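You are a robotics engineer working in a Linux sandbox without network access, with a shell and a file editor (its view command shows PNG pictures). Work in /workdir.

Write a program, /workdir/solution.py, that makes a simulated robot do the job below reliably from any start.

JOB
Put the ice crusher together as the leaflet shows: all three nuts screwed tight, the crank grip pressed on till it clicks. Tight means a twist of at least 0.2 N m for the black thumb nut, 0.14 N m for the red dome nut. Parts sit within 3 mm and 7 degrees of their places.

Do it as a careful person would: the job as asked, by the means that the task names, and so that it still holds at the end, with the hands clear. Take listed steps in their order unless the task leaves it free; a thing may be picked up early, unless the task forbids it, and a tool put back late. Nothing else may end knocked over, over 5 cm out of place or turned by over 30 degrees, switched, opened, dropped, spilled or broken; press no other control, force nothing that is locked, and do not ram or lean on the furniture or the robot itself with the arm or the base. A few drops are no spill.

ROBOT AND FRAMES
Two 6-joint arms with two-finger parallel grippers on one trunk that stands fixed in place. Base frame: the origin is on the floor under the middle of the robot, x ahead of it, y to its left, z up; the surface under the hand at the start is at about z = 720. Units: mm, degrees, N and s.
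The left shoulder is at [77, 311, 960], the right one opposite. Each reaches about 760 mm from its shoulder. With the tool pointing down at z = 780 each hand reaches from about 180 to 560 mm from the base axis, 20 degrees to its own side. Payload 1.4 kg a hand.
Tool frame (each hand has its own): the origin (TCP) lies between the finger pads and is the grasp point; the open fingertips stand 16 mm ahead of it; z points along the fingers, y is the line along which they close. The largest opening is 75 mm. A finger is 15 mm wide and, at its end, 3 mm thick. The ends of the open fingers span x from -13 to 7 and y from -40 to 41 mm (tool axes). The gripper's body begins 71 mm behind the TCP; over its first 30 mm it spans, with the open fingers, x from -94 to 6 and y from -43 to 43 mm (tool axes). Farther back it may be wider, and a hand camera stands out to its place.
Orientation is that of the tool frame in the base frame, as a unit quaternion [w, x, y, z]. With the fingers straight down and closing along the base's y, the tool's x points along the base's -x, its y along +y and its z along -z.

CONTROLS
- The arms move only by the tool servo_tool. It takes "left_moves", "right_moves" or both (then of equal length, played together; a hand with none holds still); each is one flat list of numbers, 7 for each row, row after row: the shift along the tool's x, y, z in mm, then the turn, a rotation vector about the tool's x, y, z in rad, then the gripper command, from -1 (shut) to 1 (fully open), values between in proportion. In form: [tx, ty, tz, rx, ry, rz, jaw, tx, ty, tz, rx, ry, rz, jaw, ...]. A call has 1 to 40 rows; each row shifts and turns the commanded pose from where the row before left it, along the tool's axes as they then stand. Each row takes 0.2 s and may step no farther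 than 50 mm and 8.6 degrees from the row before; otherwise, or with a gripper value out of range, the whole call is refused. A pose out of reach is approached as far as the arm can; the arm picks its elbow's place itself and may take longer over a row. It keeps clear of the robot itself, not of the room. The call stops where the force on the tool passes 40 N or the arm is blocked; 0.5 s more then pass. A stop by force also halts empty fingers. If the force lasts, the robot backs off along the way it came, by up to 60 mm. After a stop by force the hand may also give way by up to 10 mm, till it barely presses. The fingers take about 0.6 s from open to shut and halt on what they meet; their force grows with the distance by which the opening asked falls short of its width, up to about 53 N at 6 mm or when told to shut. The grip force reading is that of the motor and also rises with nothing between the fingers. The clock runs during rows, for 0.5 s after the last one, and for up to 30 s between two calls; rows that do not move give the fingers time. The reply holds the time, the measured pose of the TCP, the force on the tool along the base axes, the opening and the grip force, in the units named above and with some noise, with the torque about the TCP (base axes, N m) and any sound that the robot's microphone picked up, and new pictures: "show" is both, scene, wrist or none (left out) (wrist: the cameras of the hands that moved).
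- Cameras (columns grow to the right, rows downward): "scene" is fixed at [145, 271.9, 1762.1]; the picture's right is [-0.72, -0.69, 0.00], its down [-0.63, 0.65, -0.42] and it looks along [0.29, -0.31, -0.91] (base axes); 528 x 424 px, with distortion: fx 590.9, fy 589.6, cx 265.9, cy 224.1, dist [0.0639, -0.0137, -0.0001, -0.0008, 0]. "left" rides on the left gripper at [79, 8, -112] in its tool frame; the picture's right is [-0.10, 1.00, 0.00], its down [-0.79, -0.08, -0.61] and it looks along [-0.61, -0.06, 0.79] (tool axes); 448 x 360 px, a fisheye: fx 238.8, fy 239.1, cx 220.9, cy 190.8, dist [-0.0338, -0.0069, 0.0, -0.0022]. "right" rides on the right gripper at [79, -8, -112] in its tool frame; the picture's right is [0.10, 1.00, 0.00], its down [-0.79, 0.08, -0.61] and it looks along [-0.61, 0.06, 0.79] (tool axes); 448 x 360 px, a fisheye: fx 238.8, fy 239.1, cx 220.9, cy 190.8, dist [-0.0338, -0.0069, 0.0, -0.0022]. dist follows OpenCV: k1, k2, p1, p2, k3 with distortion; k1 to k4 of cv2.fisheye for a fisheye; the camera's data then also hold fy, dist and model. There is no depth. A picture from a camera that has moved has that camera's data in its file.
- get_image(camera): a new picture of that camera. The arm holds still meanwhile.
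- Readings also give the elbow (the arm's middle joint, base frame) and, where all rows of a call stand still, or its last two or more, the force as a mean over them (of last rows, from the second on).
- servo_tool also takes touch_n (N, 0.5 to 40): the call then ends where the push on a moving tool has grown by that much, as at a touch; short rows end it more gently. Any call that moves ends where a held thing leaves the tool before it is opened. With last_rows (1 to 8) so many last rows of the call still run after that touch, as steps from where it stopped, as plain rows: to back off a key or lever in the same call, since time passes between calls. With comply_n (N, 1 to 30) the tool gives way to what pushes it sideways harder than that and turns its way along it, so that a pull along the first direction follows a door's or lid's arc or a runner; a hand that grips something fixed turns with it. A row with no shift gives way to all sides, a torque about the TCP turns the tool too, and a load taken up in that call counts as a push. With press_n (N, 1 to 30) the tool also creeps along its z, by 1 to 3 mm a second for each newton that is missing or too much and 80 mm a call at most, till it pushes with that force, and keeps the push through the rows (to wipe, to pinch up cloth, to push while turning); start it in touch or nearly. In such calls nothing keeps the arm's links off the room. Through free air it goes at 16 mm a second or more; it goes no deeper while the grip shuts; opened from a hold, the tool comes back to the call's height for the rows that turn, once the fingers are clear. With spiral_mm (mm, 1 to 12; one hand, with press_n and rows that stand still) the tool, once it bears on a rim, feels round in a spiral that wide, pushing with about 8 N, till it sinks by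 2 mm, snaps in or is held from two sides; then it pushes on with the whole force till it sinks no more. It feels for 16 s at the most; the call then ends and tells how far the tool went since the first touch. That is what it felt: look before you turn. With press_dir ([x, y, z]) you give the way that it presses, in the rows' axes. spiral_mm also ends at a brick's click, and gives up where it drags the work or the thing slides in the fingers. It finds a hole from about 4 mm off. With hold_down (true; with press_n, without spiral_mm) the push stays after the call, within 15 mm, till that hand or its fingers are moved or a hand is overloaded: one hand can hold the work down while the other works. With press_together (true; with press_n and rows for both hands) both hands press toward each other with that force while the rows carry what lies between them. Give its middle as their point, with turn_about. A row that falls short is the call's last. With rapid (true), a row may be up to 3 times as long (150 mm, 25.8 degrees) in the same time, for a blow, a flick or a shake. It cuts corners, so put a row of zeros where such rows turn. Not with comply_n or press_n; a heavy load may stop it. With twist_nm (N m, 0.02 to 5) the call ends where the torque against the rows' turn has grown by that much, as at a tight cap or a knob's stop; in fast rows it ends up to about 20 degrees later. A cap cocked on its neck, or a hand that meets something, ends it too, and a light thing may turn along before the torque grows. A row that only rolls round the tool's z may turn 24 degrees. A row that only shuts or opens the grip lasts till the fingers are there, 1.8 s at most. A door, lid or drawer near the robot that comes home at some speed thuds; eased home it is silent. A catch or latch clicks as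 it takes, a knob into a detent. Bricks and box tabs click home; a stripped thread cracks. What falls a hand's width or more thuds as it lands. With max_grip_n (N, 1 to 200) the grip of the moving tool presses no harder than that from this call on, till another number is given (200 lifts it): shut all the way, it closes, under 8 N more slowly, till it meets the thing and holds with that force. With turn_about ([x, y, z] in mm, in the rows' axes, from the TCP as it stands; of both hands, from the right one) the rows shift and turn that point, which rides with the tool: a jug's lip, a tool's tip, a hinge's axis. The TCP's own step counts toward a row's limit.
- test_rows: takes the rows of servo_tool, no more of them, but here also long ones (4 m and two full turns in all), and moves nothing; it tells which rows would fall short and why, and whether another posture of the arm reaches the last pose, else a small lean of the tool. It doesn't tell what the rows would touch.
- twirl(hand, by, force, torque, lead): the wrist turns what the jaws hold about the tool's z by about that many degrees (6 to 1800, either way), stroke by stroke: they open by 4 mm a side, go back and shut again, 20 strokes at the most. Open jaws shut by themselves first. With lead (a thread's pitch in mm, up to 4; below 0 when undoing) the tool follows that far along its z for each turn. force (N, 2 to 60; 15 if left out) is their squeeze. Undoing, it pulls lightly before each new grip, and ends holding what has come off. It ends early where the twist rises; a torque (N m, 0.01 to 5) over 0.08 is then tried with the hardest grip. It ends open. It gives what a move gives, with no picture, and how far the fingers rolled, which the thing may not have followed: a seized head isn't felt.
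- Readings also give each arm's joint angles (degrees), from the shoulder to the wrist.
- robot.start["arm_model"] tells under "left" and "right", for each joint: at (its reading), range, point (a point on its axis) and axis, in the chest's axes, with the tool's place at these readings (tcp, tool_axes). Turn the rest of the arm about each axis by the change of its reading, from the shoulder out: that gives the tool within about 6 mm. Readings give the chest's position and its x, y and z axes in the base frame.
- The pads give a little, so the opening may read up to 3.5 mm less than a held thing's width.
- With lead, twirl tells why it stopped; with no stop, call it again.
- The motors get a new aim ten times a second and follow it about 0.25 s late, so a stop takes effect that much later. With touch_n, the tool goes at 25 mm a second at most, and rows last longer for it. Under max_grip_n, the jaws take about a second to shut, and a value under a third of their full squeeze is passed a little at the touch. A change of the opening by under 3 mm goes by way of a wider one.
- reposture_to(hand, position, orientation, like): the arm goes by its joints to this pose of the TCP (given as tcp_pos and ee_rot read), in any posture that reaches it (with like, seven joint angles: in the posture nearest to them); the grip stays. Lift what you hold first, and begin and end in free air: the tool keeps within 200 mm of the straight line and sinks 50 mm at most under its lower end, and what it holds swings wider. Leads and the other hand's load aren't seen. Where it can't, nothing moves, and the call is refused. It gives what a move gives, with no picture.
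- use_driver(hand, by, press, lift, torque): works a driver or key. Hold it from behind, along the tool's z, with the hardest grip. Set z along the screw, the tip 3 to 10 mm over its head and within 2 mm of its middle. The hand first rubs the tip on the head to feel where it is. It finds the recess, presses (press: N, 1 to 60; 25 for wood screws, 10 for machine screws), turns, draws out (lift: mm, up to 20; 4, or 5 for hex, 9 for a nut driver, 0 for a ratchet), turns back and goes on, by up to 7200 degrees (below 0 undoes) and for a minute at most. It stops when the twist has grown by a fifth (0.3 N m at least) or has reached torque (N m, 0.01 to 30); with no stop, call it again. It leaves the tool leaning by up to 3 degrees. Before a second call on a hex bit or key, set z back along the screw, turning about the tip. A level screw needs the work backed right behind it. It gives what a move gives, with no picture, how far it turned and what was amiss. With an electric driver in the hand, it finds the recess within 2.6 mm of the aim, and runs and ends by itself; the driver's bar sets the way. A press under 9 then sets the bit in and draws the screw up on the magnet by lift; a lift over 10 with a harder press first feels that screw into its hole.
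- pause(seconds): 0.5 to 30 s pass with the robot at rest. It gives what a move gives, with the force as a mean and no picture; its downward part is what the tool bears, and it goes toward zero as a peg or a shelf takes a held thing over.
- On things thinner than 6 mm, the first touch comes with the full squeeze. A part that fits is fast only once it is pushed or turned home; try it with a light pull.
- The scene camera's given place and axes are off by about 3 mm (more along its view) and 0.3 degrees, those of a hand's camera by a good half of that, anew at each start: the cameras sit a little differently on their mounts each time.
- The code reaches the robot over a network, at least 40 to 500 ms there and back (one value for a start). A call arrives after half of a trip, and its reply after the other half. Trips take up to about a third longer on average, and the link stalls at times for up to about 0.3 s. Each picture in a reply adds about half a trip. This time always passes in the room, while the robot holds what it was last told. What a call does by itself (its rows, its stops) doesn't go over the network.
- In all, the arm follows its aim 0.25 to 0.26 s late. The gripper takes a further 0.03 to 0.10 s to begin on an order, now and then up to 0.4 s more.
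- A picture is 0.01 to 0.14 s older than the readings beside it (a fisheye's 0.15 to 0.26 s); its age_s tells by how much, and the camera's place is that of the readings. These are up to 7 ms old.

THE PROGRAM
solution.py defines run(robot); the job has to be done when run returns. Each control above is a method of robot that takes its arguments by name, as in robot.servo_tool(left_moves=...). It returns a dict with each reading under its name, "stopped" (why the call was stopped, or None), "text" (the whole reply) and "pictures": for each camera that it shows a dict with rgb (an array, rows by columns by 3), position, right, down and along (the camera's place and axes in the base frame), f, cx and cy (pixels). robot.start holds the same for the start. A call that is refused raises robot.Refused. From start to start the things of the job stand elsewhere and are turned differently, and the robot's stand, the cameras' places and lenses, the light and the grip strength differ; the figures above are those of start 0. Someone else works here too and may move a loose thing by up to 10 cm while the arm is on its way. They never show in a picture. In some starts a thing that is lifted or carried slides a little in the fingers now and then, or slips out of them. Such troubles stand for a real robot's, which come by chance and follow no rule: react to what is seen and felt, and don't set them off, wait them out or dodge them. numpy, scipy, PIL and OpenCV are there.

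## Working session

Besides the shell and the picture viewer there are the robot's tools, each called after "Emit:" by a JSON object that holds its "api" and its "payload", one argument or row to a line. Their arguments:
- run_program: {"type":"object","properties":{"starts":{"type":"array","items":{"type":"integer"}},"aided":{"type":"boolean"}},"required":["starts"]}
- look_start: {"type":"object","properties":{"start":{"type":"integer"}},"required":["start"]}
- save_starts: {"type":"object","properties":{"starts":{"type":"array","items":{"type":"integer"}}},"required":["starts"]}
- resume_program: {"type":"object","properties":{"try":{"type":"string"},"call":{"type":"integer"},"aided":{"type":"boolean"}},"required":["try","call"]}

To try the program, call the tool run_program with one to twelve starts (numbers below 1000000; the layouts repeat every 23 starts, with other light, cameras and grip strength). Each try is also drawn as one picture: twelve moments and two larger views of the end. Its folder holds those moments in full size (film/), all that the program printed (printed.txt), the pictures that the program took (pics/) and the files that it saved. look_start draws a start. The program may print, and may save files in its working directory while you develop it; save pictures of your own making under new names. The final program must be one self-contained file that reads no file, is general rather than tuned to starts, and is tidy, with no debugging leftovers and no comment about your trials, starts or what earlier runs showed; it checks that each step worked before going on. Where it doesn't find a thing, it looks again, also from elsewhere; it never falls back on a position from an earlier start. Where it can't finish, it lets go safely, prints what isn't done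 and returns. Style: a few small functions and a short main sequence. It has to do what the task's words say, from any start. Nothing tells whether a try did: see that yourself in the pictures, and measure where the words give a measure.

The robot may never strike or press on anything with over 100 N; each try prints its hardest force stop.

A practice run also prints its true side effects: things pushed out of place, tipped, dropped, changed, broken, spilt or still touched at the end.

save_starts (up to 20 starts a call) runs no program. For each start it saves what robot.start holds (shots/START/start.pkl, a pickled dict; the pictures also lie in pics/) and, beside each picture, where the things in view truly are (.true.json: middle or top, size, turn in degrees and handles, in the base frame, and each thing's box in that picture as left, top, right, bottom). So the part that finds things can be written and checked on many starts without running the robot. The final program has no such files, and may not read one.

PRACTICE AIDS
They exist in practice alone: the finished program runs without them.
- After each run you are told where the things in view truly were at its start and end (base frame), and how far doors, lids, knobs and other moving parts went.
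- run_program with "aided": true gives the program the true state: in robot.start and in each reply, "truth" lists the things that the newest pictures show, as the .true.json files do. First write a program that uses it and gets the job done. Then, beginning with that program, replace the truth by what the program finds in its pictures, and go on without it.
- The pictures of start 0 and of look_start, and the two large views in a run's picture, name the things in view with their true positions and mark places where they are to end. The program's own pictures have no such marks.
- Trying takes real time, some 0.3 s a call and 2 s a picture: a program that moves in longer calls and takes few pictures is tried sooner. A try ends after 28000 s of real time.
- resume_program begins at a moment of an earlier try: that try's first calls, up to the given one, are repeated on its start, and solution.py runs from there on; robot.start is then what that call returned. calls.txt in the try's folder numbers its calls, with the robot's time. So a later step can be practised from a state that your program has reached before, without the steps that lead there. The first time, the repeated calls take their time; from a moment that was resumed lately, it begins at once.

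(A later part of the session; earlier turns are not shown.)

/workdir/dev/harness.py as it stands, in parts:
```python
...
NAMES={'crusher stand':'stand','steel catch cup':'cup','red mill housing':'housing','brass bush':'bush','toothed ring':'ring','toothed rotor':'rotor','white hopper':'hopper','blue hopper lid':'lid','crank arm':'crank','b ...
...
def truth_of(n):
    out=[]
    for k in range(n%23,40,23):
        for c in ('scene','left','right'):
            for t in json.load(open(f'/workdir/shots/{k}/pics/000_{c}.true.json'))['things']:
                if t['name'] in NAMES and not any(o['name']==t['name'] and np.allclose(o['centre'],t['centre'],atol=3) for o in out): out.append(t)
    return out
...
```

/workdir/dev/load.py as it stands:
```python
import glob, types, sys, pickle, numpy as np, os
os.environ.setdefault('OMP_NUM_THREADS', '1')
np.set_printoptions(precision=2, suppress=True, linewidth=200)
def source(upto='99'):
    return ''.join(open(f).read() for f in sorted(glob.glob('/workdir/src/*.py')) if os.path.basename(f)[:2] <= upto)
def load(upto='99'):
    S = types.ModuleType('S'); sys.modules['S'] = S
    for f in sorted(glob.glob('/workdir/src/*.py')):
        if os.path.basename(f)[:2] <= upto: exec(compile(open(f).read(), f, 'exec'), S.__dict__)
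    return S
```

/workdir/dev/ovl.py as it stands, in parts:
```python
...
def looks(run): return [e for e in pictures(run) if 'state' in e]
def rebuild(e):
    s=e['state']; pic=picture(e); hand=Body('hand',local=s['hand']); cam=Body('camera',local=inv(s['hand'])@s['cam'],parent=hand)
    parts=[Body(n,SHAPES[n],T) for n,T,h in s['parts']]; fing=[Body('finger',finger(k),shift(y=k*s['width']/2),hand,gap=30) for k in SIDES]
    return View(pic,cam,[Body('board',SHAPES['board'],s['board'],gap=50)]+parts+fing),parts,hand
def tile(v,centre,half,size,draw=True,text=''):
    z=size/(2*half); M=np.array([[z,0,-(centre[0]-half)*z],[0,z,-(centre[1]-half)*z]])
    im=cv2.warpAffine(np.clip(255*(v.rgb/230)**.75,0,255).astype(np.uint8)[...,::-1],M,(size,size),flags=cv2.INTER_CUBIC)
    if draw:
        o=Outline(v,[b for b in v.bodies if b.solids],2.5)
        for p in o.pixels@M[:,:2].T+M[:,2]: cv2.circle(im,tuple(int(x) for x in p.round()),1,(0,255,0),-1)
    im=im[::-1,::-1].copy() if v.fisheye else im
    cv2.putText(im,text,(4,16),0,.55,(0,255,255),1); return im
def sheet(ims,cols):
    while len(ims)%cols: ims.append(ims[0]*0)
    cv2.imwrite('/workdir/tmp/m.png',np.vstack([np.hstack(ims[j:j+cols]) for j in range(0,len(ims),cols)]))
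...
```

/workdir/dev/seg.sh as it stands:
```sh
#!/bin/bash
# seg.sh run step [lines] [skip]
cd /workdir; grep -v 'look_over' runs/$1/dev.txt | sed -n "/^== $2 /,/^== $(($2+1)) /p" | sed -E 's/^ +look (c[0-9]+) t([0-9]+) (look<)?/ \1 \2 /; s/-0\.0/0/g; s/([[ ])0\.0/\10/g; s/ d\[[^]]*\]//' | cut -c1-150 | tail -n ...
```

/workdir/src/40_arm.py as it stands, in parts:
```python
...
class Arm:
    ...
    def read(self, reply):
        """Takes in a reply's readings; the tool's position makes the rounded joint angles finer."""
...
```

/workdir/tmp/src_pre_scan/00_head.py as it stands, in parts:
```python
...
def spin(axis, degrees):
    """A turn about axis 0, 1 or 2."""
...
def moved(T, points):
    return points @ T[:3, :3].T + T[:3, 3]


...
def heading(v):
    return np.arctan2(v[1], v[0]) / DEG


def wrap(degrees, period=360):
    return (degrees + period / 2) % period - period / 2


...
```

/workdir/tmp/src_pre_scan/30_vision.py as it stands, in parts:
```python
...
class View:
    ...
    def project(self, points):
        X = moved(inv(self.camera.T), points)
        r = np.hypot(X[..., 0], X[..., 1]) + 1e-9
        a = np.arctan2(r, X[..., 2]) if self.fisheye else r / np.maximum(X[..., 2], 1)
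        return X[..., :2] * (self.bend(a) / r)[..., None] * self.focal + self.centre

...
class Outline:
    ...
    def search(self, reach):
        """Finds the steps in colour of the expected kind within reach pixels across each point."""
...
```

```bash
cd /workdir; cat > dev/crk.py <<'EOF'
import sys,pickle,re; sys.path.insert(0,'/workdir/dev')
from harness import *
for run in sys.argv[1:]:
    log=pickle.load(open(f'runs/{run}/log.pkl','rb')); txt=open(f'runs/{run}/dev.txt').read()
    c0=int(re.search(r'== 9 crank c(\d+)',txt).group(1)); out=[]
    for i,e in enumerate(log):
        if e['n']>c0 and e['call']=='get_image' and 'state' in e and e['state']['who'].startswith('look<hover') and not log[i-4:i] == [] :
            T={NAMES.get(t['name']):t for t in e['rep'].get('truth') or []}
            if 'crank' in T and 'rotor' in T:
                c,r=T['crank'],T['rotor']; d=spin(2,-c['yaw'])[:3,:3]@(np.array(c['centre'])-r['centre'])
                P={p[0]:p[1] for p in e['state']['parts']}; m=spin(2,-heading(P['crank'][:2,0]))[:3,:3]@(P['crank']-P['rotor'])[:3,3]
                out.append('c%d rot %d d %d off[%.1f %.1f] est[%.1f %.1f]'%(e['n'],r['yaw'],wrap(c['yaw']-r['yaw'],60),d[0]-31.5,d[1],m[0],m[1]))
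    print(run,' | '.join(out[1:22:2]))
EOF
python3 dev/crk.py 029_start{0,2,6,7,9,10,12,13,16}; grep -o 'crank arm middle[^;]*' runs/028*/printed.txt | head -3; ls runs/029_start2
```

```text
029_start0 c434 rot -67 d -24 off[-3.5 0.5] est[0.4 0.4] | c453 rot -67 d 3 off[-2.7 0.2] est[-0.4 0.3] | c473 rot -66 d 2 off[-2.4 1.5] est[-0.2 1.3] | c492 rot -67 d 11 off[-2.4 1.9] est[0.8 1.3] | c508 rot -67 d -4 off[-3.8 0.2] est[-1.0 -0.5] | c524 rot -67 d 1 off[-3.3 2.0] est[0.0 0.8] | c549 rot -67 d 15 off[-4.2 -0.8] est[-0.6 -1.5] | c569 rot -67 d -16 off[-4.9 -1.3] est[-1.2 -0.6] | c593 rot -68 d 24 off[-4.3 2.7] est[-0.2 1.4] | c609 rot -68 d -20 off[-3.7 -0.8] est[0.4 -0.9]
029_start2 c358 rot -67 d -23 off[1.5 -0.0] est[-0.3 0.3] | c377 rot -67 d -6 off[-0.2 -0.2] est[-1.9 0.3] | c399 rot -67 d -7 off[-0.7 -1.5] est[-2.7 -0.4] | c416 rot -67 d 2 off[0.7 0.4] est[-0.3 1.3] | c433 rot -67 d -11 off[-2.1 -1.1] est[-3.1 0.3] | c448 rot -67 d -3 off[0.1 -0.9] est[-1.1 0.1] | c473 rot -68 d 9 off[-0.5 1.2] est[-1.0 1.7] | c489 rot -67 d -23 off[1.1 1.5] est[0.4 1.1] | c503 rot -67 d 17 off[2.0 -2.0] est[0.5 -1.3] | c521 rot -67 d 29 off[1.0 3.8] est[0.2 3.7] | c573 rot -67 d -24 off[5.5 -1.4] est[-0.2 -0.8]
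029_start6 c456 rot 96 d 8 off[-7.5 1.8] est[-0.8 1.4] | c489 rot 96 d 8 off[-8.9 0.4] est[-1.2 0.4] | c509 rot 96 d 8 off[-6.7 -1.7] est[0.1 -0.9] | c539 rot 96 d 8 off[-9.6 -0.3] est[-2.5 -0.5] | c558 rot 97 d 1 off[-3.7 -0.1] est[4.0 -0.4] | c585 rot 97 d -2 off[-3.7 1.3] est[4.0 1.3] | c609 rot 97 d 9 off[-3.9 0.7] est[3.6 -0.8] | c633 rot 97 d 1 off[-4.1 -2.3] est[4.2 -1.4]
029_start7 c341 rot 37 d 8 off[-4.6 1.4] est[-0.4 0.4] | c361 rot 37 d -1 off[-4.7 2.8] est[-1.0 2.5] | c382 rot 37 d 4 off[-4.7 1.9] est[-1.0 1.3] | c402 rot 37 d 11 off[-4.8 -0.5] est[-0.3 -0.8] | c422 rot 37 d -4 off[-2.1 1.2] est[2.6 -0.5] | c444 rot 37 d 4 off[-4.7 1.9] est[-0.9 1.4] | c463 rot 37 d 25 off[-5.6 -1.9] est[-1.8 -1.1] | c487 rot 37 d -7 off[-2.3 0.5] est[1.7 0.1] | c505 rot 37 d 27 off[-5.5 -0.8] est[-1.0 -1.4] | c524 rot 37 d -22 off[-3.1 1.7] est[0.2 1.2] | c580 rot 37 d 7 off[-1.1 1.2] est[-1.2 1.0]
029_start9 c392 rot 69 d 22 off[-3.5 0.5] est[8.1 0.5] | c413 rot 70 d -22 off[-4.3 -0.4] est[7.2 -1.2] | c434 rot 70 d -22 off[-4.3 -0.4] est[6.0 0.2] | c463 rot 71 d -25 off[-3.3 0.2] est[6.6 -0.0] | c490 rot 70 d -30 off[-6.7 0.0] est[2.3 1.9] | c507 rot 71 d -26 off[-1.3 8.5] est[10.0 13.4] | c534 rot 71 d 23 off[-5.3 2.2] est[6.1 1.8] | c563 rot 72 d -24 off[-2.1 3.1] est[7.6 2.6]
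029_start10 c418 rot 19 d 10 off[-3.5 -0.5] est[-2.1 -0.6] | c438 rot 19 d 16 off[-2.9 0.7] est[1.5 1.3] | c467 rot 19 d 29 off[-2.7 -5.2] est[1.5 -4.0] | c528 rot 14 d -8 off[1.4 -5.1] est[-0.3 0.3]
029_start12 c398 rot 168 d -18 off[-4.5 2.0] est[-2.2 0.4] | c413 rot 167 d 24 off[-2.3 -1.5] est[-0.4 -2.4] | c430 rot 167 d 24 off[-1.0 0.0] est[1.1 -1.4] | c447 rot 167 d -27 off[-1.4 3.0] est[-0.2 1.8] | c464 rot 167 d 17 off[-0.4 -0.4] est[0.6 -0.5] | c486 rot 166 d 27 off[-1.9 2.4] est[-0.9 1.9] | c507 rot 166 d -23 off[-3.7 -0.3] est[-2.7 -0.3] | c526 rot 165 d -10 off[-0.3 1.3] est[1.4 1.4] | c543 rot 165 d 20 off[-2.7 -0.7] est[-1.6 -0.8] | c569 rot 166 d 26 off[-0.3 -1.2] est[1.1 -2.4] | c632 rot 166 d -16 off[-11.5 0.0] est[-1.8 -0.2]
029_start13 c376 rot 38 d -7 off[-8.5 1.6] est[-1.1 0.3] | c403 rot 38 d -7 off[-8.5 0.6] est[-1.6 -0.2] | c427 rot 38 d -8 off[-8.5 0.0] est[-1.0 -1.8] | c475 rot 36 d -6 off[-7.5 -1.0] est[0.3 -2.4] | c617 rot 36 d -11 off[-67.1 4.9] est[2.3 -0.6] | c644 rot 36 d -12 off[-64.9 2.5] est[0.7 0.7] | c659 rot 36 d -11 off[-63.0 4.3] est[-0.7 -0.2] | c681 rot 36 d -11 off[-63.9 3.2] est[0.2 0.6]
029_start16 c402 rot 147 d 2 off[-3.5 -1.5] est[-0.3 -1.3] | c416 rot 148 d 22 off[-3.1 0.4] est[-0.9 1.3] | c434 rot 148 d -3 off[-1.4 0.6] est[1.4 1.2] | c450 rot 149 d -14 off[-3.3 -0.7] est[-1.1 1.5] | c472 rot 151 d 8 off[-0.3 0.4] est[0.7 0.7] | c493 rot 151 d -29 off[0.3 -0.1] est[1.3 0.8] | c516 rot 152 d 28 off[-2.8 0.4] est[-1.2 1.8] | c532 rot 153 d -14 off[-1.9 -0.4] est[-0.2 1.3] | c553 rot 153 d -7 off[-2.4 -1.0] est[0.7 -0.8] | c582 rot 153 d -20 off[0.4 -1.7] est[0.8 -0.5]
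calls.txt
ck_0.pkl
ck_1.pkl
ck_2.pkl
ck_3.pkl
ck_4.pkl
ck_5.pkl
ck_6.pkl
ck_7.pkl
ck_8.pkl
ck_9.pkl
dev.txt
film
film.png
log.pkl
pics
printed.txt
solution.py
```

```bash
cd /workdir; dev/seg.sh 029_start6 9 14; dev/seg.sh 029_start9 9 14;dev/seg.sh 029_start13 9 14; dev/seg.sh 029_start0 9 14; cat dev/ovl.py
```

```text
== 9 crank c430 t868 cpu 115
 take crank c430 t868 right pitch 15 at [409.3 -128.6 733.0] q [ 34.  32. 124.   4.  -8. -51.]
 c433 879 glance r crank sup 0.77 err[-5.9 -0.9 6.2] tilt 0/12 yaw -2
 c435 881 glance r crank sup 0.74 err[-4.4 -1.2 6.0] tilt 0/8 yaw -1
 c439 886 glance r crank sup 0.53 err[-4.0 -0.8 5.1] tilt 1/7 yaw -1
  width 13.2
 c442 892 approach r crank sup 0.42 err[-8.1 -2.4 5.7] tilt 7/0 yaw -0 st 0.53[-4.1 1.4]
  q [-13.  21.  76.  71.  12. -56.]
 c445 897 hover r crank sup 0.50 err[-10.2 -3.8 8.0] tilt 7/1 yaw -0 st 0.53[-4.3 1.4]
   land c448 [-0.5 -0.9] rise 4.6 h inf
   scan c449 [0.2 -0.5] rise 5.0 h inf
   scan c450 [0.7 -0.5] rise 5.0 h inf
   scan c451 [1.9 0.4] rise 5.1 h inf
   scan c452 [5.6 -0.3] rise 5.5 h inf
== 9 crank c366 t838 cpu 114
 take crank c366 t838 right pitch 30 at [320.1 48.4 729.0] q [ 49.  35. 120.  -4.  16. -25.]
 c371 855 glance r crank sup 0.57 err[1.4 -0.7 0] tilt 0/0 yaw -1
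 c374 859 glance r crank sup 0.49 err[2.8 0.9 0] tilt 0/0 yaw 0
 c378 866 glance r crank sup 0.28 err[1.9 -0.1 -0.8] tilt 1/1 yaw -0
  width 12.5
 c381 874 approach r crank sup 0.21 err[0.7 -2.8 -0.7] tilt 0/0 yaw -0 st 0.42[0.5 -1.2]
  q [ 24.  41.  46.  76.  29. -59.]
 c384 878 hover r crank sup 0.22 err[-0.3 -2.1 -0.1] tilt 1/0 yaw -0 st 0.40[0.3 -0.8]
   land c385 [-0.6 -0.2] rise -4.3 h inf
   sunk c386 [-0.4 0.2] rise -11.2 h inf
   -> True (0, 0)
 c392 891 hover r crank sup 0.22 err[1.1 -10.2 6.2] tilt 1/3 yaw -0 st 0.41[0.2 -0.7]
  ! follow c393 right hand out of reach, approached as far as the arm can: row 6 (row 6: joint 4 at its end (1 is at the shoul
== 9 crank c341 t646 cpu 94
 take crank c341 t646 left pitch 52 at [394.4 -44.5 729.0] q [-31.  49. 101.   7. -50.  58.]
 c346 661 glance l crank sup 0.83 err[0.4 1.4 0] tilt 0/0 yaw 1
 c348 664 glance l crank sup 0.69 err[1.0 1.5 0] tilt 0/0 yaw 2
 c354 671 glance l crank sup 0.44 err[2.9 7.4 2.1] tilt 1/1 yaw 1
  width 12.6
 c357 680 approach l crank sup 0.37 err[3.7 10.9 8.6] tilt 1/1 yaw 0 st 0.47[1.5 3.6]
  q [-24.  54.  34.  63. -47.  48.]
 c363 686 hover l crank sup 0.44 err[3.2 11.4 8.2] tilt 1/0 yaw 0 st 0.39[1.7 3.7]
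   land c367 [0.6 -0.2] rise 6.5 h inf
   scan c368 [1.5 0.1] rise 7.0 h inf
   scan c369 [4.5 -2.6] rise 6.9 h inf
   -> False (0, 0)
 c376 709 hover l crank sup 0.44 err[3.3 10.5 7.9] tilt 0/0 yaw -0 st 0.40[1.5 3.4]
== 9 crank c409 t852 cpu 116
 take crank c409 t852 right pitch 52 at [282.2 -79.7 730.7] q [ 37.  27. 141.  -5.  45. -90.]
 c414 869 glance r crank sup 0.75 err[-1.3 -1.1 -1.2] tilt 14/14 yaw 0
 c416 871 glance r crank sup 0.70 err[-2.5 -0.8 -0.6] tilt 14/14 yaw 0
 c420 877 glance r crank sup 0.42 err[-3.2 0.9 -0.1] tilt 14/14 yaw 0
  width 12.6
 c423 887 approach r crank sup 0.28 err[-1.0 4.0 0.4] tilt 1/1 yaw 1 st 0.44[-1.0 0.8]
  q [ 29.  36.  64.  43.  45. -49.]
 c428 893 hover r crank sup 0.28 err[-1.3 4.6 0] tilt 1/0 yaw 1 st 0.40[-1.5 0.6]
   land c430 [-0.6 -0.5] rise -5.2 h inf
   sunk c431 [0.3 0] rise -11.8 h inf
   -> True (0, 0)
 c434 904 hover r crank sup 0.28 err[-1.3 4.4 -0.3] tilt 1/0 yaw 1 st 0.38[-1.3 0.2]
   swing to 56
"""ovl.py run n1,n2,.. [half=70] [raw=1] [cols=3]: the recorded state drawn over the pictures, zoomed on the subject"""
import sys,pickle; sys.path.insert(0,'/workdir/dev')
from harness import *
def pictures(run):
    L=[e for e in pickle.load(open(f'/workdir/runs/{run}/log.pkl','rb')) if e['call']=='get_image']
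    fs=sorted((f for f in glob.glob(f'/workdir/runs/{run}/pics/*.png') if not os.path.basename(f).startswith('000')),key=lambda f:int(os.path.basename(f).split('_')[0]))
    for e,f in zip(L,fs[len(fs)-len(L):]): e['file']=f
    return L
def picture(e):
    p=next(iter(e['rep']['pictures'].values())); return p if 'rgb' in p else dict(p,rgb=cv2.imread(e['file'])[...,::-1].copy())
def looks(run): return [e for e in pictures(run) if 'state' in e]
def rebuild(e):
    s=e['state']; pic=picture(e); hand=Body('hand',local=s['hand']); cam=Body('camera',local=inv(s['hand'])@s['cam'],parent=hand)
    parts=[Body(n,SHAPES[n],T) for n,T,h in s['parts']]; fing=[Body('finger',finger(k),shift(y=k*s['width']/2),hand,gap=30) for k in SIDES]
    return View(pic,cam,[Body('board',SHAPES['board'],s['board'],gap=50)]+parts+fing),parts,hand
def tile(v,centre,half,size,draw=True,text=''):
    z=size/(2*half); M=np.array([[z,0,-(centre[0]-half)*z],[0,z,-(centre[1]-half)*z]])
    im=cv2.warpAffine(np.clip(255*(v.rgb/230)**.75,0,255).astype(np.uint8)[...,::-1],M,(size,size),flags=cv2.INTER_CUBIC)
    if draw:
        o=Outline(v,[b for b in v.bodies if b.solids],2.5)
        for p in o.pixels@M[:,:2].T+M[:,2]: cv2.circle(im,tuple(int(x) for x in p.round()),1,(0,255,0),-1)
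    im=im[::-1,::-1].copy() if v.fisheye else im
    cv2.putText(im,text,(4,16),0,.55,(0,255,255),1); return im
def sheet(ims,cols):
    while len(ims)%cols: ims.append(ims[0]*0)
    cv2.imwrite('/workdir/tmp/m.png',np.vstack([np.hstack(ims[j:j+cols]) for j in range(0,len(ims),cols)]))
if __name__=='__main__':
    kw=dict(half=70,raw=0,cols=3); kw.update({a.split('=')[0]:int(a.split('=')[1]) for a in sys.argv[3:]})
    L={e['state']['n']:e for e in looks(sys.argv[1])}; ims=[]
    for n in map(int,sys.argv[2].split(',')):
        v,parts,hand=rebuild(L[n]); k=L[n]['state']['sub']
        c=v.project(moved(parts[k].T,parts[k].middle)) if k is not None and kw['half']<200 else v.centre
        for d in ([0,1] if kw['raw']==1 else [0] if kw['raw']==2 else [1]): ims.append(tile(v,c,kw['half'],1500//kw['cols'],d,'%d %s'%(n,L[n]['state']['who'])))
    sheet(ims,kw['cols'])
```

```bash
cd /workdir; cat > dev/ovm.py <<'EOF'
"""ovm.py run:n,n run:n .. half= raw= cols="""
import sys; sys.path.insert(0,'/workdir/dev')
from ovl import *
kw=dict(half=70,raw=0,cols=4); kw.update({a.split('=')[0]:int(a.split('=')[1]) for a in sys.argv[1:] if '=' in a}); ims=[]
for a in sys.argv[1:]:
    if ':' not in a: continue
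    run,ns=a.split(':'); L={e['state']['n']:e for e in looks(run)}
    for n in map(int,ns.split(',')):
        v,parts,hand=rebuild(L[n]); k=L[n]['state']['sub']
        c=v.project(moved(parts[k].T,parts[k].middle)) if k is not None and kw['half']<200 else v.centre
        for d in ([0,1] if kw['raw']==1 else [0] if kw['raw']==2 else [1]): ims.append(tile(v,c,kw['half'],1560//kw['cols'],d,'%s %d %s'%(run.split('_start')[1],n,L[n]['state']['who'])))
sheet(ims,kw['cols'])
EOF
python3 dev/ovm.py 029_start6:435,439,445 029_start9:378,384,392 029_start13:348,354,363 029_start0:416,420,434 cols=4 half=90
```

```text
(no output)
```

View /workdir/tmp/m.png

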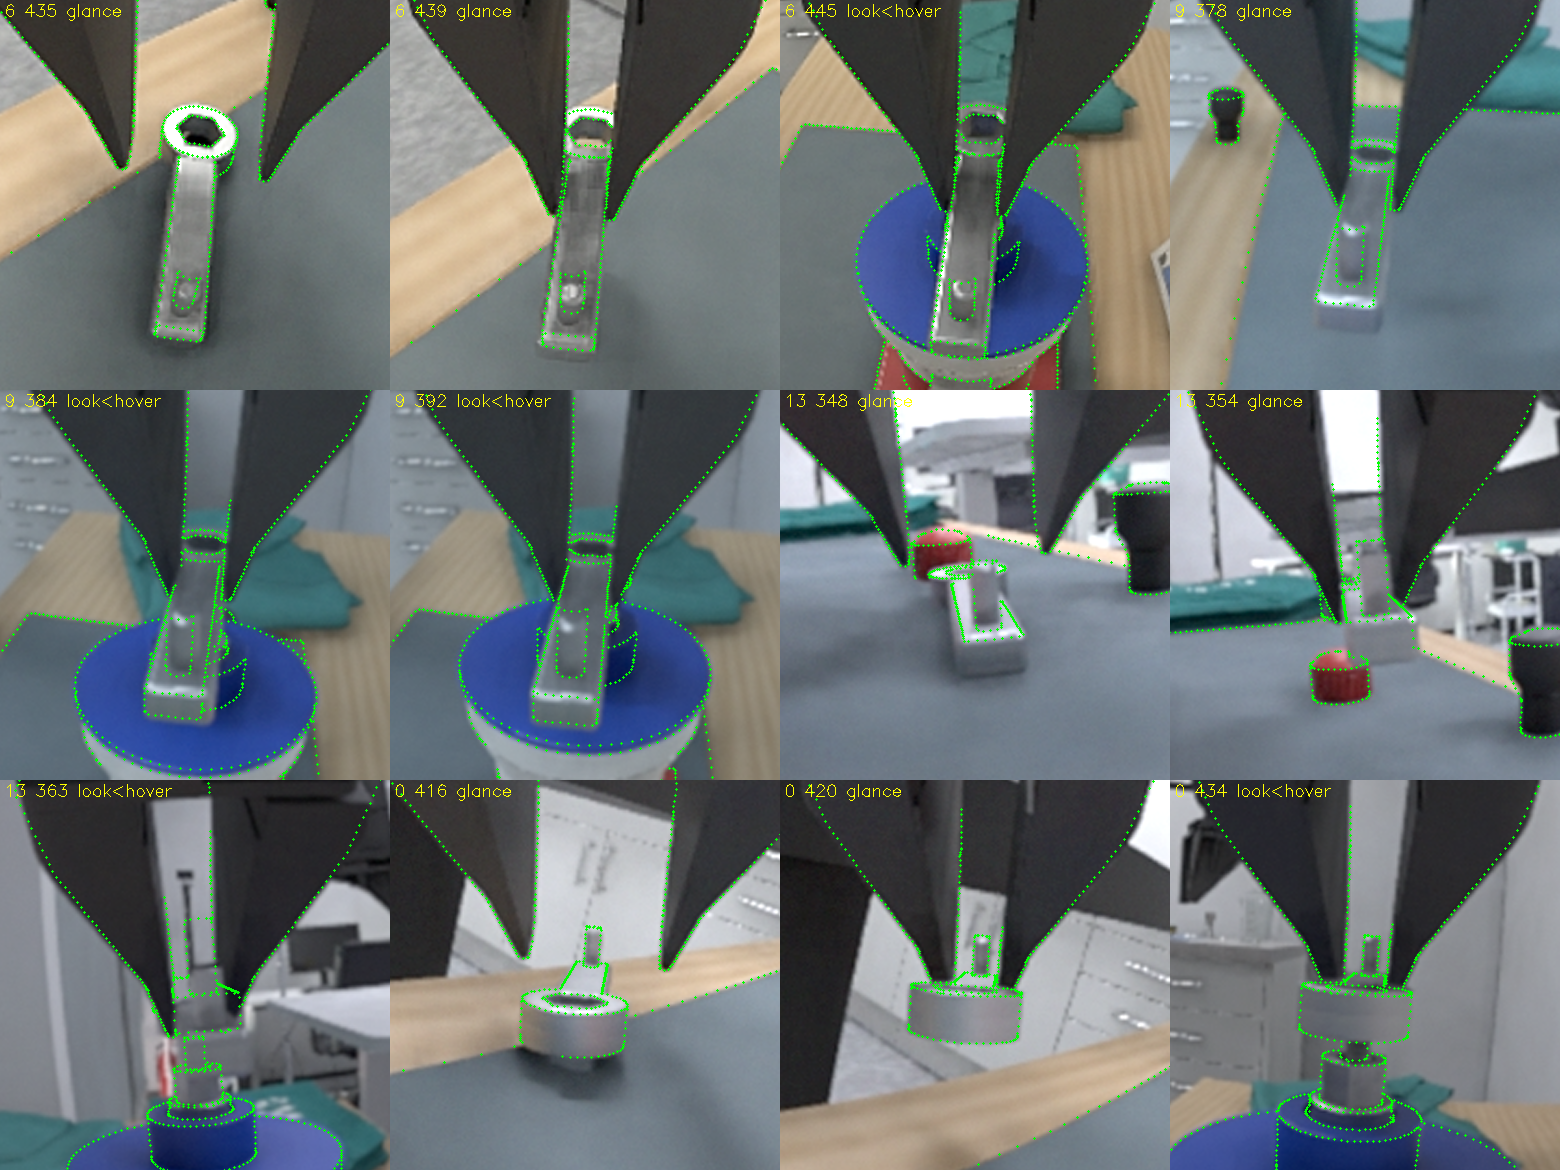

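```bash
cd /workdir; python3 - <<'EOF'
import sys; sys.path.insert(0,'/workdir/dev')
from harness import *
for n in (2,9,13):
    print([t for t in truth_of(n) if t['name']=='crank arm'])
EOF
python3 dev/ovm.py 029_start13:346,348 029_start9:371,374 029_start2:336,338 cols=4 half=45 raw=1; cat src/30_vision.py
```

```text
[{'name': 'crank arm', 'centre': [375.0, 83.0, 740.0], 'size': [83.0, 26.0, 22.0], 'yaw': -1.0, 'tilt': 0, 'foot_top_z': [729.0, 751.0], 'box': [236, 249, 272, 270]}]
[{'name': 'crank arm', 'centre': [314.0, 18.0, 740.0], 'size': [83.0, 26.0, 22.0], 'yaw': -100.0, 'tilt': 0, 'foot_top_z': [729.0, 751.0], 'box': [172, 208, 184, 247]}]
[{'name': 'crank arm', 'centre': [400.0, -15.0, 740.0], 'size': [83.0, 26.0, 22.0], 'yaw': 77.0, 'tilt': 0, 'foot_top_z': [729.0, 751.0], 'box': [257, 235, 279, 263]}]
# ---------------------------------------------------------------- fitting models to pictures

# Each material's log of red over green, of blue over green and of brightness; and their spreads.
TINTS = {'mat': (-.11, .05, 4.5, .035, .035, .25), 'wood': (.17, -.27, 4.9, .045, .05, .35),
         'red': (.9, -.03, 4.1, .25, .1, .5), 'blue': (-.5, .85, 4.2, .3, .25, .5),
         'brass': (.2, -.75, 4.2, .12, .22, .4), 'white': (0, -.02, 5.2, .04, .04, .2),
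         'black': (0, 0, 3.7, .09, .11, .28), 'steel': (.04, -.02, 4.6, .11, .1, .35)}
TINTS['dull'] = TINTS['steel']


def materials(rgb):
    """For each material a map of the log of its likelihood."""
    r, g, b = np.log(rgb + 10).transpose(2, 0, 1)
    tint = np.dstack([r - g, b - g, (r + g + b) / 3])
    like = {look: np.exp(-.5 * (((tint - t[:3]) / t[3:]) ** 2).sum(2)) for look, t in TINTS.items()}
    rival = {look: .1 + 2 * (like['mat'] + like['wood']) * (look not in ('mat', 'wood')) for look in TINTS}
    return {look: np.float32(np.log(like[look] / (like[look] + rival[look]) + .05)) for look in TINTS}


def camera_pose(picture):
    u, _, v = np.linalg.svd(np.c_[picture['right'], picture['down'], picture['along']])
    return pose(picture['position'], u @ v)


class View:
    """A picture, the Body that took it and the bodies that may be seen in it."""

    def __init__(self, picture, camera, bodies=()):
        self.camera, self.bodies = camera, list(bodies)
        self.focal, self.centre = np.array([picture['f'], picture['fy']]), np.array([picture['cx'], picture['cy']])
        self.dist, self.fisheye = np.array(picture['dist']), picture['model'] == 'fisheye'
        rgb = np.asarray(picture['rgb'], np.float32)
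        lit = ndimage.binary_fill_holes(cv2.blur(rgb.max(2), (3, 3)) > 9) if self.fisheye else np.ones(rgb.shape[:2])
        self.usable = cv2.erode(np.uint8(lit), np.ones((7, 7)), borderValue=0) > 0
        self.rgb = rgb * np.float32(90 / np.median(rgb.mean(2)[self.usable]))
        self.soft = cv2.GaussianBlur(self.rgb, (0, 0), 1.2)

    def bend(self, a):
        """The lens: from the angle off its axis (fisheye) or that angle's tangent to the picture's radius."""
        k = self.dist[:4] if self.fisheye else self.dist[[0, 1, 4]]
        return a * np.polyval([*k[::-1], 1], np.minimum(a, 1.3) ** 2)

    def project(self, points):
        X = moved(inv(self.camera.T), points)
        r = np.hypot(X[..., 0], X[..., 1]) + 1e-9
        a = np.arctan2(r, X[..., 2]) if self.fisheye else r / np.maximum(X[..., 2], 1)
        return X[..., :2] * (self.bend(a) / r)[..., None] * self.focal + self.centre

    def rays(self, pixels):
        xy = (pixels - self.centre) / self.focal
        a = r = np.linalg.norm(xy, axis=-1, keepdims=True) + 1e-9
        for _ in range(6):
            a = a * r / self.bend(a)
        a = a if self.fisheye else np.arctan(a)
        return np.concatenate([xy / r * np.sin(a), np.cos(a)], -1) @ self.camera.T[:3, :3].T

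    def holds(self, pixels):
        return lookup(np.float32(self.usable), pixels) > .5

    def covered(self, bodies, margin):
        """The pixels that these bodies cover, or come so near to."""
        pixels = np.indices(self.usable.shape)[::-1, 1::3, 1::3].transpose(1, 2, 0)
        hit = cast(bodies, self.camera.T[:3, 3], self.rays(pixels.reshape(-1, 2)))[1] >= 0
        hit = cv2.resize(np.uint8(hit).reshape(pixels.shape[:2]), self.usable.shape[::-1])
        return ndimage.maximum_filter(hit, 2 * margin + 1) > 0

    def freeze(self, arm, chest):
        """Makes the view independent of the hand's later moves, and blanks out the robot; its fingers tell what grey is."""
        grey = np.median(self.rgb[self.usable & self.covered(arm.fingers, 0)], axis=0)
        self.materials = materials(cv2.GaussianBlur(self.rgb, (0, 0), .7) * grey.mean() / grey)
        self.usable &= ~self.covered([*arm.fingers, arm.palm, chest], 6)
        self.camera = Body('camera', local=arm.camera.local, parent=copy.copy(arm.hand))
        return self

    def slopes(self, points):
        """Pixels per mm of each point's shift along the base axes."""
        return (self.project(points[:, None] + .01 * np.eye(3)) - self.project(points)[:, None]).swapaxes(1, 2) / .01


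def lookup(image, pixels):
    """The image's values at pixels of any shape."""
    flat = np.float32(pixels).reshape(-1, 2)
    if not len(flat):
        return np.zeros(pixels.shape[:-1] + image.shape[2:])
    padded = np.pad(flat, ((0, -len(flat) % 512), (0, 0))).reshape(-1, 512, 2)
    values = cv2.remap(image, padded, None, cv2.INTER_LINEAR).reshape(-1, *image.shape[2:])
    return values[:len(flat)].reshape(pixels.shape[:-1] + image.shape[2:])


class Outline:
    """The points of some bodies at which a view should show a step in colour."""

    def __init__(self, view, bodies, gap=3.5):
        self.view, self.bodies = view, bodies
        eye, points, tangents, owner = view.camera.T[:3, 3], [], [], []
        for i, body in enumerate(bodies):
            T = body.T
            spacing = gap * max(np.linalg.norm(moved(T, body.middle) - eye), 110) / view.focal[0]
            for solid in body.solids:
                p, t = solid.edges(moved(inv(T), eye), spacing)
                points.append(moved(T, p))
                tangents.append(t @ T[:3, :3].T)
                owner.append(np.full(len(p), i))
        points, tangents, owner = np.vstack(points), np.vstack(tangents), np.concatenate(owner)
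        pixels = view.project(points)
        inside = view.holds(pixels)
        points, tangents, owner, pixels = points[inside], tangents[inside], owner[inside], pixels[inside]
        normals = unit(view.project(points + .1 * tangents) - pixels)[:, ::-1] * [1, -1]
        scene = list(bodies) + [b for b in view.bodies if b not in bodies]
        depth, index, colour = cast(scene, eye, view.rays(np.vstack([pixels + .5 * normals, pixels - .5 * normals])))
        n, reach = len(points), np.linalg.norm(points - eye, axis=1)
        gone = depth.reshape(2, n) - reach
        touches = (index.reshape(2, n) == owner) & (gone < 8)
        hidden = (gone < -np.where(index.reshape(2, n) == owner, 7, 1.5)).any(0)
        keep = touches.any(0) & ~hidden & (np.linalg.norm(colour[:n] - colour[n:], axis=1) > 18)
        self.points, self.pixels, self.normals, self.owner = points[keep], pixels[keep], normals[keep], owner[keep]
        self.colours = colour.reshape(2, n, 3)[:, keep]
        self.local = self.points.copy()
        for i, body in enumerate(bodies):
            self.local[self.owner == i] = moved(inv(body.T), self.points[self.owner == i])

    def search(self, reach):
        """Finds the steps in colour of the expected kind within reach pixels across each point."""
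        s = np.arange(-reach - 1.5, reach + 1.6, .5)
        line = self.pixels[:, None] + s[:, None] * self.normals[:, None]
        aside = self.normals[:, None, ::-1] * [1, -1]
        rgb = sum(lookup(self.view.rgb, line + k * aside) for k in (-1, 0, 1)) / 3
        rise, step = (rgb[:, 4:] - rgb[:, :-4]), (self.colours[0] - self.colours[1])[:, None]
        along = (rise * unit(step)).sum(2)
        astray = np.sqrt(np.maximum((rise ** 2).sum(2) - along ** 2, 0))
        before, peak, after = along[:, :-2], along[:, 1:-1], along[:, 2:]
        worth = np.clip((peak - .6 * astray[:, 1:-1] - 3) / (.3 * np.linalg.norm(step, axis=2) + 8), 0, 1)
        worth *= (peak > before) & (peak >= after) & self.view.holds(line[:, 3:-3])
        offset = s[3:-3] + .25 * (before - after) / np.minimum(before - 2 * peak + after, -1e-6) * (worth > 0)
        best = np.argsort(-worth * np.exp(-.5 * (offset / reach) ** 2), axis=1)[:, :4]
        self.worth, self.offset = np.take_along_axis(worth, best, 1), np.take_along_axis(offset, best, 1)
        return self

    def misfit(self, sigma):
        """For each point: how far the edge lies across it (pixels), and how sure that is."""
        for i, body in enumerate(self.bodies):
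            self.points[self.owner == i] = moved(body.T, self.local[self.owner == i])
        gap = self.offset - ((self.view.project(self.points) - self.pixels) * self.normals).sum(1, keepdims=True)
        weight = self.worth * np.exp(-.5 * (gap / sigma) ** 2)
        total = weight.sum(1)
        return (weight * gap).sum(1) / (total + 1e-9), total / (total + .25) * self.worth.max(1, initial=0)

    def flow(self, free):
        """Pixels that each point moves for each mm and degree of each free body's pose."""
        slope = self.view.slopes(self.points)
        J, seer = np.zeros((len(slope), 2, 6 * len(free))), self.view.camera.chain()
        for k, body in enumerate(free):
            sign = np.array([body in b.chain() for b in self.bodies])[self.owner] - 1. * (body in seer)
            if sign.any():
                T = body.T
                lever = np.cross(self.points[:, None] - T[:3, 3], slope) * DEG
                J[..., 6 * k:6 * k + 6] = sign[:, None, None] * np.dstack([slope @ T[:3, :3], lever @ T[:3, :3]])
        return J

    def likeness(self, pixels, pick=slice(None)):
        """How well the picture shows the picked points' steps in colour at other pixels (0 to 1), coarsely."""
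        rise = lookup(self.view.soft, pixels + 2 * self.normals[pick]) - lookup(self.view.soft, pixels - 2 * self.normals[pick])
        step = np.float32(self.colours[0, pick] - self.colours[1, pick])
        along = np.einsum('...ij,ij->...i', rise, unit(step))
        astray = np.sqrt(np.maximum(np.einsum('...j,...j->...', rise, rise) - along ** 2, 0))
        return np.clip((along - .6 * astray) / (.5 * np.linalg.norm(step, axis=1) + 10), 0, 1)


def sweep(views, body, targets=None):
    """Tries poses all over a body's prior and leaves it at the best: the start for a fit from far off."""
    outlines = [Outline(v, [b for b in v.bodies if b.solids and (targets is None or b in targets)], 5) for v in views]
    spread = np.linalg.cholesky(np.linalg.inv(body.info))
    picks = [slice(0, None, len(o.points) // 300 + 1) for o in outlines]
    flows = [o.flow([body])[pick] @ spread for o, pick in zip(outlines, picks)]
    stack = np.vstack(flows).reshape(-1, 6)
    if len(stack) < 20:
        return
    _, sizes, ways = np.linalg.svd(stack / np.sqrt(len(stack) / 2), full_matrices=False)
    steps = [np.linspace(-2.7, 2.7, 2 * int(min(size * 1.1, 10)) + 1) * (size * 1.1 >= 1) for size in sizes[:4]]
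    tries = np.array(list(itertools.product(*steps)))
    tries = tries[np.linalg.norm(tries, axis=1) < 3.2] @ ways[:4]
    score = sum(o.likeness(o.pixels[pick] + np.einsum('nij,kj->kni', flow, tries), pick).sum(1)
                for o, pick, flow in zip(outlines, picks, flows))
    body.local = body.local @ from_twist(spread @ tries[np.argmax(score * (1 - .015 * (tries ** 2).sum(1)))])


def fit(views, free, targets=None, reaches=(6, 3)):
    """Moves the free bodies till the targets' outlines lie on the pictures' edges; gives the information gained."""
    for reach in reaches:
        seen = [(v, [b for b in v.bodies if b.solids and (targets is None or b in targets)]) for v in views]
        outlines = [Outline(view, bodies).search(reach) for view, bodies in seen if bodies]
        slopes = [np.einsum('ni,nij->nj', o.normals, o.flow(free)) for o in outlines]
        for sigma in np.geomspace(reach / 2, max(reach / 5, .7), 6):
            H, g = np.zeros((6 * len(free),) * 2), np.zeros(6 * len(free))
            for outline, J in zip(outlines, slopes):
                gap, weight = outline.misfit(sigma)
                weight = weight / (1 + .3 * sigma ** 2)
                H, g = H + J.T * weight @ J, g + J.T @ (weight * gap)
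            gained = H.copy()
            for k, body in enumerate(free):
                own = slice(6 * k, 6 * k + 6)
                H[own, own] += body.info
                g[own] -= body.info @ to_twist(inv(body.belief) @ body.local)
            for body, step in zip(free, np.linalg.solve(H, g).reshape(-1, 6)):
                body.local = body.local @ from_twist(step)
    return gained


def evidence(views, *bodies):
    """For each point of the bodies' expected edges: how surely a view shows it."""
    return np.concatenate([Outline(view, bodies).search(2).misfit(.8)[1] for view in views] + [[]])


def support(views, *bodies):
    """The share of the bodies' expected edges that the views show; a few points count for little."""
    sure = evidence(views, *bodies)
    return sure.sum() / (.8 * len(sure) + 5)
```

View /workdir/tmp/m.png

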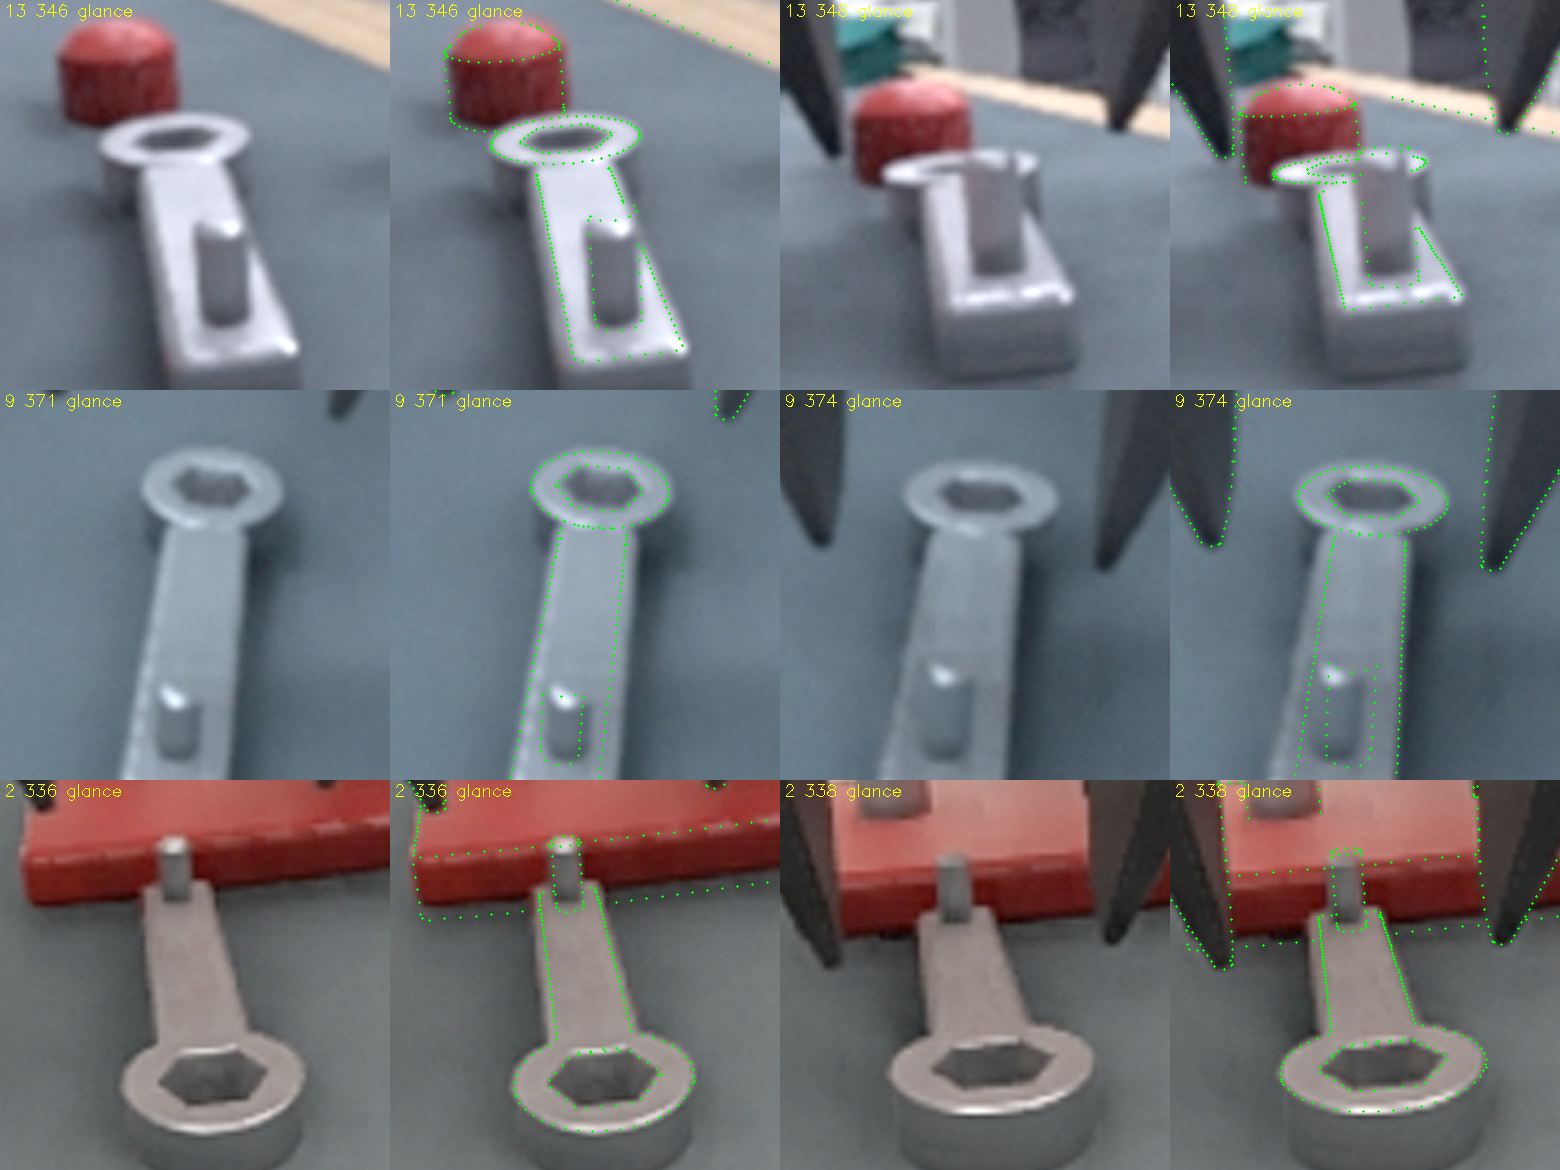

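```bash
cd /workdir; cat > dev/crk2.py <<'EOF'
import sys,pickle,re; sys.path.insert(0,'/workdir/dev')
from harness import *
for run in sorted(glob.glob('runs/02[3-9]_start*')):
    try: log=pickle.load(open(f'{run}/log.pkl','rb'))
    except: continue
    out=[]
    for e in log:
        T={NAMES.get(t['name']):t for t in e['rep'].get('truth') or []}
        if 'crank' in T and 'rotor' in T and 'stand' in T:
            c,r=T['crank'],T['rotor']; d=spin(2,-c['yaw'])[:3,:3]@(np.array(c['centre'])-r['centre'])
            if np.hypot(*d[:2])<45 and 30<d[2]<55: out.append((*d,wrap(c['yaw']-r['yaw'],60),c['tilt']))
    if out: print(run,len(out),np.mean(out,0),np.min(out,0),np.max(out,0))
EOF
python3 dev/crk2.py; for s in 23 24 26 27 28 31; do echo "## $s"; dev/seg.sh 028_start$s 9 60 | grep -E 'take|lean|zig|lowered|Setback' | cut -c1-60 | tr '\n' ';' | cut -c1-700; echo; done
```

```text
runs/023_start23 92 [30.99  0.17 48.83 -3.57  2.54] [30.08 -0.71 47.   -5.    2.  ] [32.31  1.17 49.   -2.    6.  ]
runs/024_start23 7 [30.68  0.01 49.   -5.    2.  ] [30.68  0.01 49.   -5.    2.  ] [30.68  0.01 49.   -5.    2.  ]
runs/028_start24 246 [30.79  0.29 48.36  0.86  4.59] [30.  -1.2 48.  -2.   1. ] [31.06  1.   54.    6.    6.  ]
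runs/028_start27 276 [30.58 -0.01 48.4  -1.51  4.29] [30.06 -0.84 48.   -5.    0.  ] [31.06  0.43 53.    6.    6.  ]
runs/028_start28 380 [30.92 -0.14 48.23 -0.39  5.03] [30.01 -0.95 47.   -4.    2.  ] [31.76  0.71 52.    3.    6.  ]
runs/028_start31 208 [30.74  0.22 48.39 -1.33  4.52] [29.99 -0.64 48.   -6.    1.  ] [31.4   0.99 52.    4.    6.  ]
runs/029_start10 109 [31.69 -3.51 45.99 -7.18 31.36] [ 28.67  -8.13  43.   -30.    21.  ] [33.24  2.67 52.   29.   38.  ]
runs/029_start9 4 [ 28.5    1.45  54.   -25.    15.  ] [ 28.43   1.21  54.   -25.    15.  ] [ 28.71   2.17  54.   -25.    15.  ]
## 23

## 24
 take crank c978 t2236 right pitch 30 at [302.4 -64.8 730.2];   lean [-0.4 1.4] rise -0.9;   zig [-2.0 -1.3] rise -0.5;   lean [-0.9 0.1] rise -0.4;   zig [-2.0 -0.3] rise -0.4;   lean [1.5 0] rise 0.3;   zig [-0.2 -0.4] rise -0.1;   lean [2.1 1.2] rise -0.7;   zig [0.7 1.4] rise -4.6;   lean [-0.3 1.0] rise -9.6;   lowered 1.5;

## 26

## 27
 take crank c773 t2029 left pitch 30 at [307.6 38.0 729.0] q;   lean [-7.4 4.8] rise 2.6;   lean [-9.3 6.3] rise 1.7;   lean [-9.3 4.9] rise 1.5;   lean [-6.5 4.7] rise 3.7;   lean [-7.0 3.7] rise 3.4;   lean [-6.9 4.3] rise 3.0;   lean [-7.5 2.1] rise 3.4;   lean [-7.8 3.4] rise 3.5;   lean [-8.5 3.0] rise 3.3;   lean [-5.4 5.6] rise 2.8;   lean [-8.7 7.6] rise 1.0;   lean [-8.3 6.5] rise 1.4;   lean [-10.6 1.4] rise 1.5;   lean [-9.4 3.7] rise 1.1;   lean [-10.5 4.0] rise 0.8;

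## 28
 take crank c710 t1777 left pitch 42 at [332.4 -25.5 729.2] ;   lean [-6.4 5.5] rise 1.0;   lean [-2.2 1.1] rise 10.5;   lean [1.6 -0.8] rise 0.5;   zig [-0.2 1.6] rise 1.1;   lean [-0.9 0] rise 0;   zig [0 1.9] rise 1.1;   lean [-0.4 0.4] rise 1.2;   zig [-0.7 1.1] rise 1.4;   lean [1.0 -0.5] rise 1.4;   zig [-0.1 1.2] rise 1.7;   lean [2.2 -4.6] rise 1.9;   lean [2.0 -4.3] rise 2.8;   lean [0.4 -4.2] rise 2.8;   lean [-1.2 -5.0] rise 2.2;   lean [-1.4 -4.0] rise 2.9;   lean [-1.1 -3.8] rise 3.1;   lean [1.5 -2.0] rise 1.3;   zig [1.2 -1.3] rise 2.2;   lean [1.0 -1.5] rise 1.9;   zig [1.3 -1.4] rise 2.5;   lean [1.1 -1.9] rise 2.6;   zig [1.2 -1.8] rise 2.7;   lean [2.7 -1.8] rise 0.8;   zi

## 31
 take crank c753 t1792 right pitch 42 at [366.5 -52.0 729.0];   lean [1.5 -0.9] rise -1.2;   zig [0.8 -0.4] rise -0.7;   lean [-0.3 -1.4] rise -0.2;   zig [1.8 -2.4] rise -0.4;   lean [1.3 0.3] rise -0.1;   zig [2.1 -1.3] rise -0.4;   lean [1.3 -0.3] rise -1.2;   zig [1.2 -1.3] rise -0.5;   lean [1.2 -0.9] rise -0.5;   zig [1.5 -0.9] rise -0.7;   lean [3.1 0.5] rise -0.1;   lean [-0.3 0.7] rise -1.3;   zig [-2.5 -2.3] rise -0.2;   lean [-1.3 -2.2] rise -0.2;   zig [-1.9 -3.2] rise -0.5;   lean [1.1 -0.2] rise 0.3;   zig [-0.6 -0.6] rise -0.1;   lean [2.5 -0.9] rise -1.2;   zig [2.2 -1.1] rise 0.1;   lean [-1.3 -0.5] rise 0.2;   zig [1.1 -2.5] rise -0.1;   lean [1.3 -0.8] rise 0.1;   zig [1.9
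```

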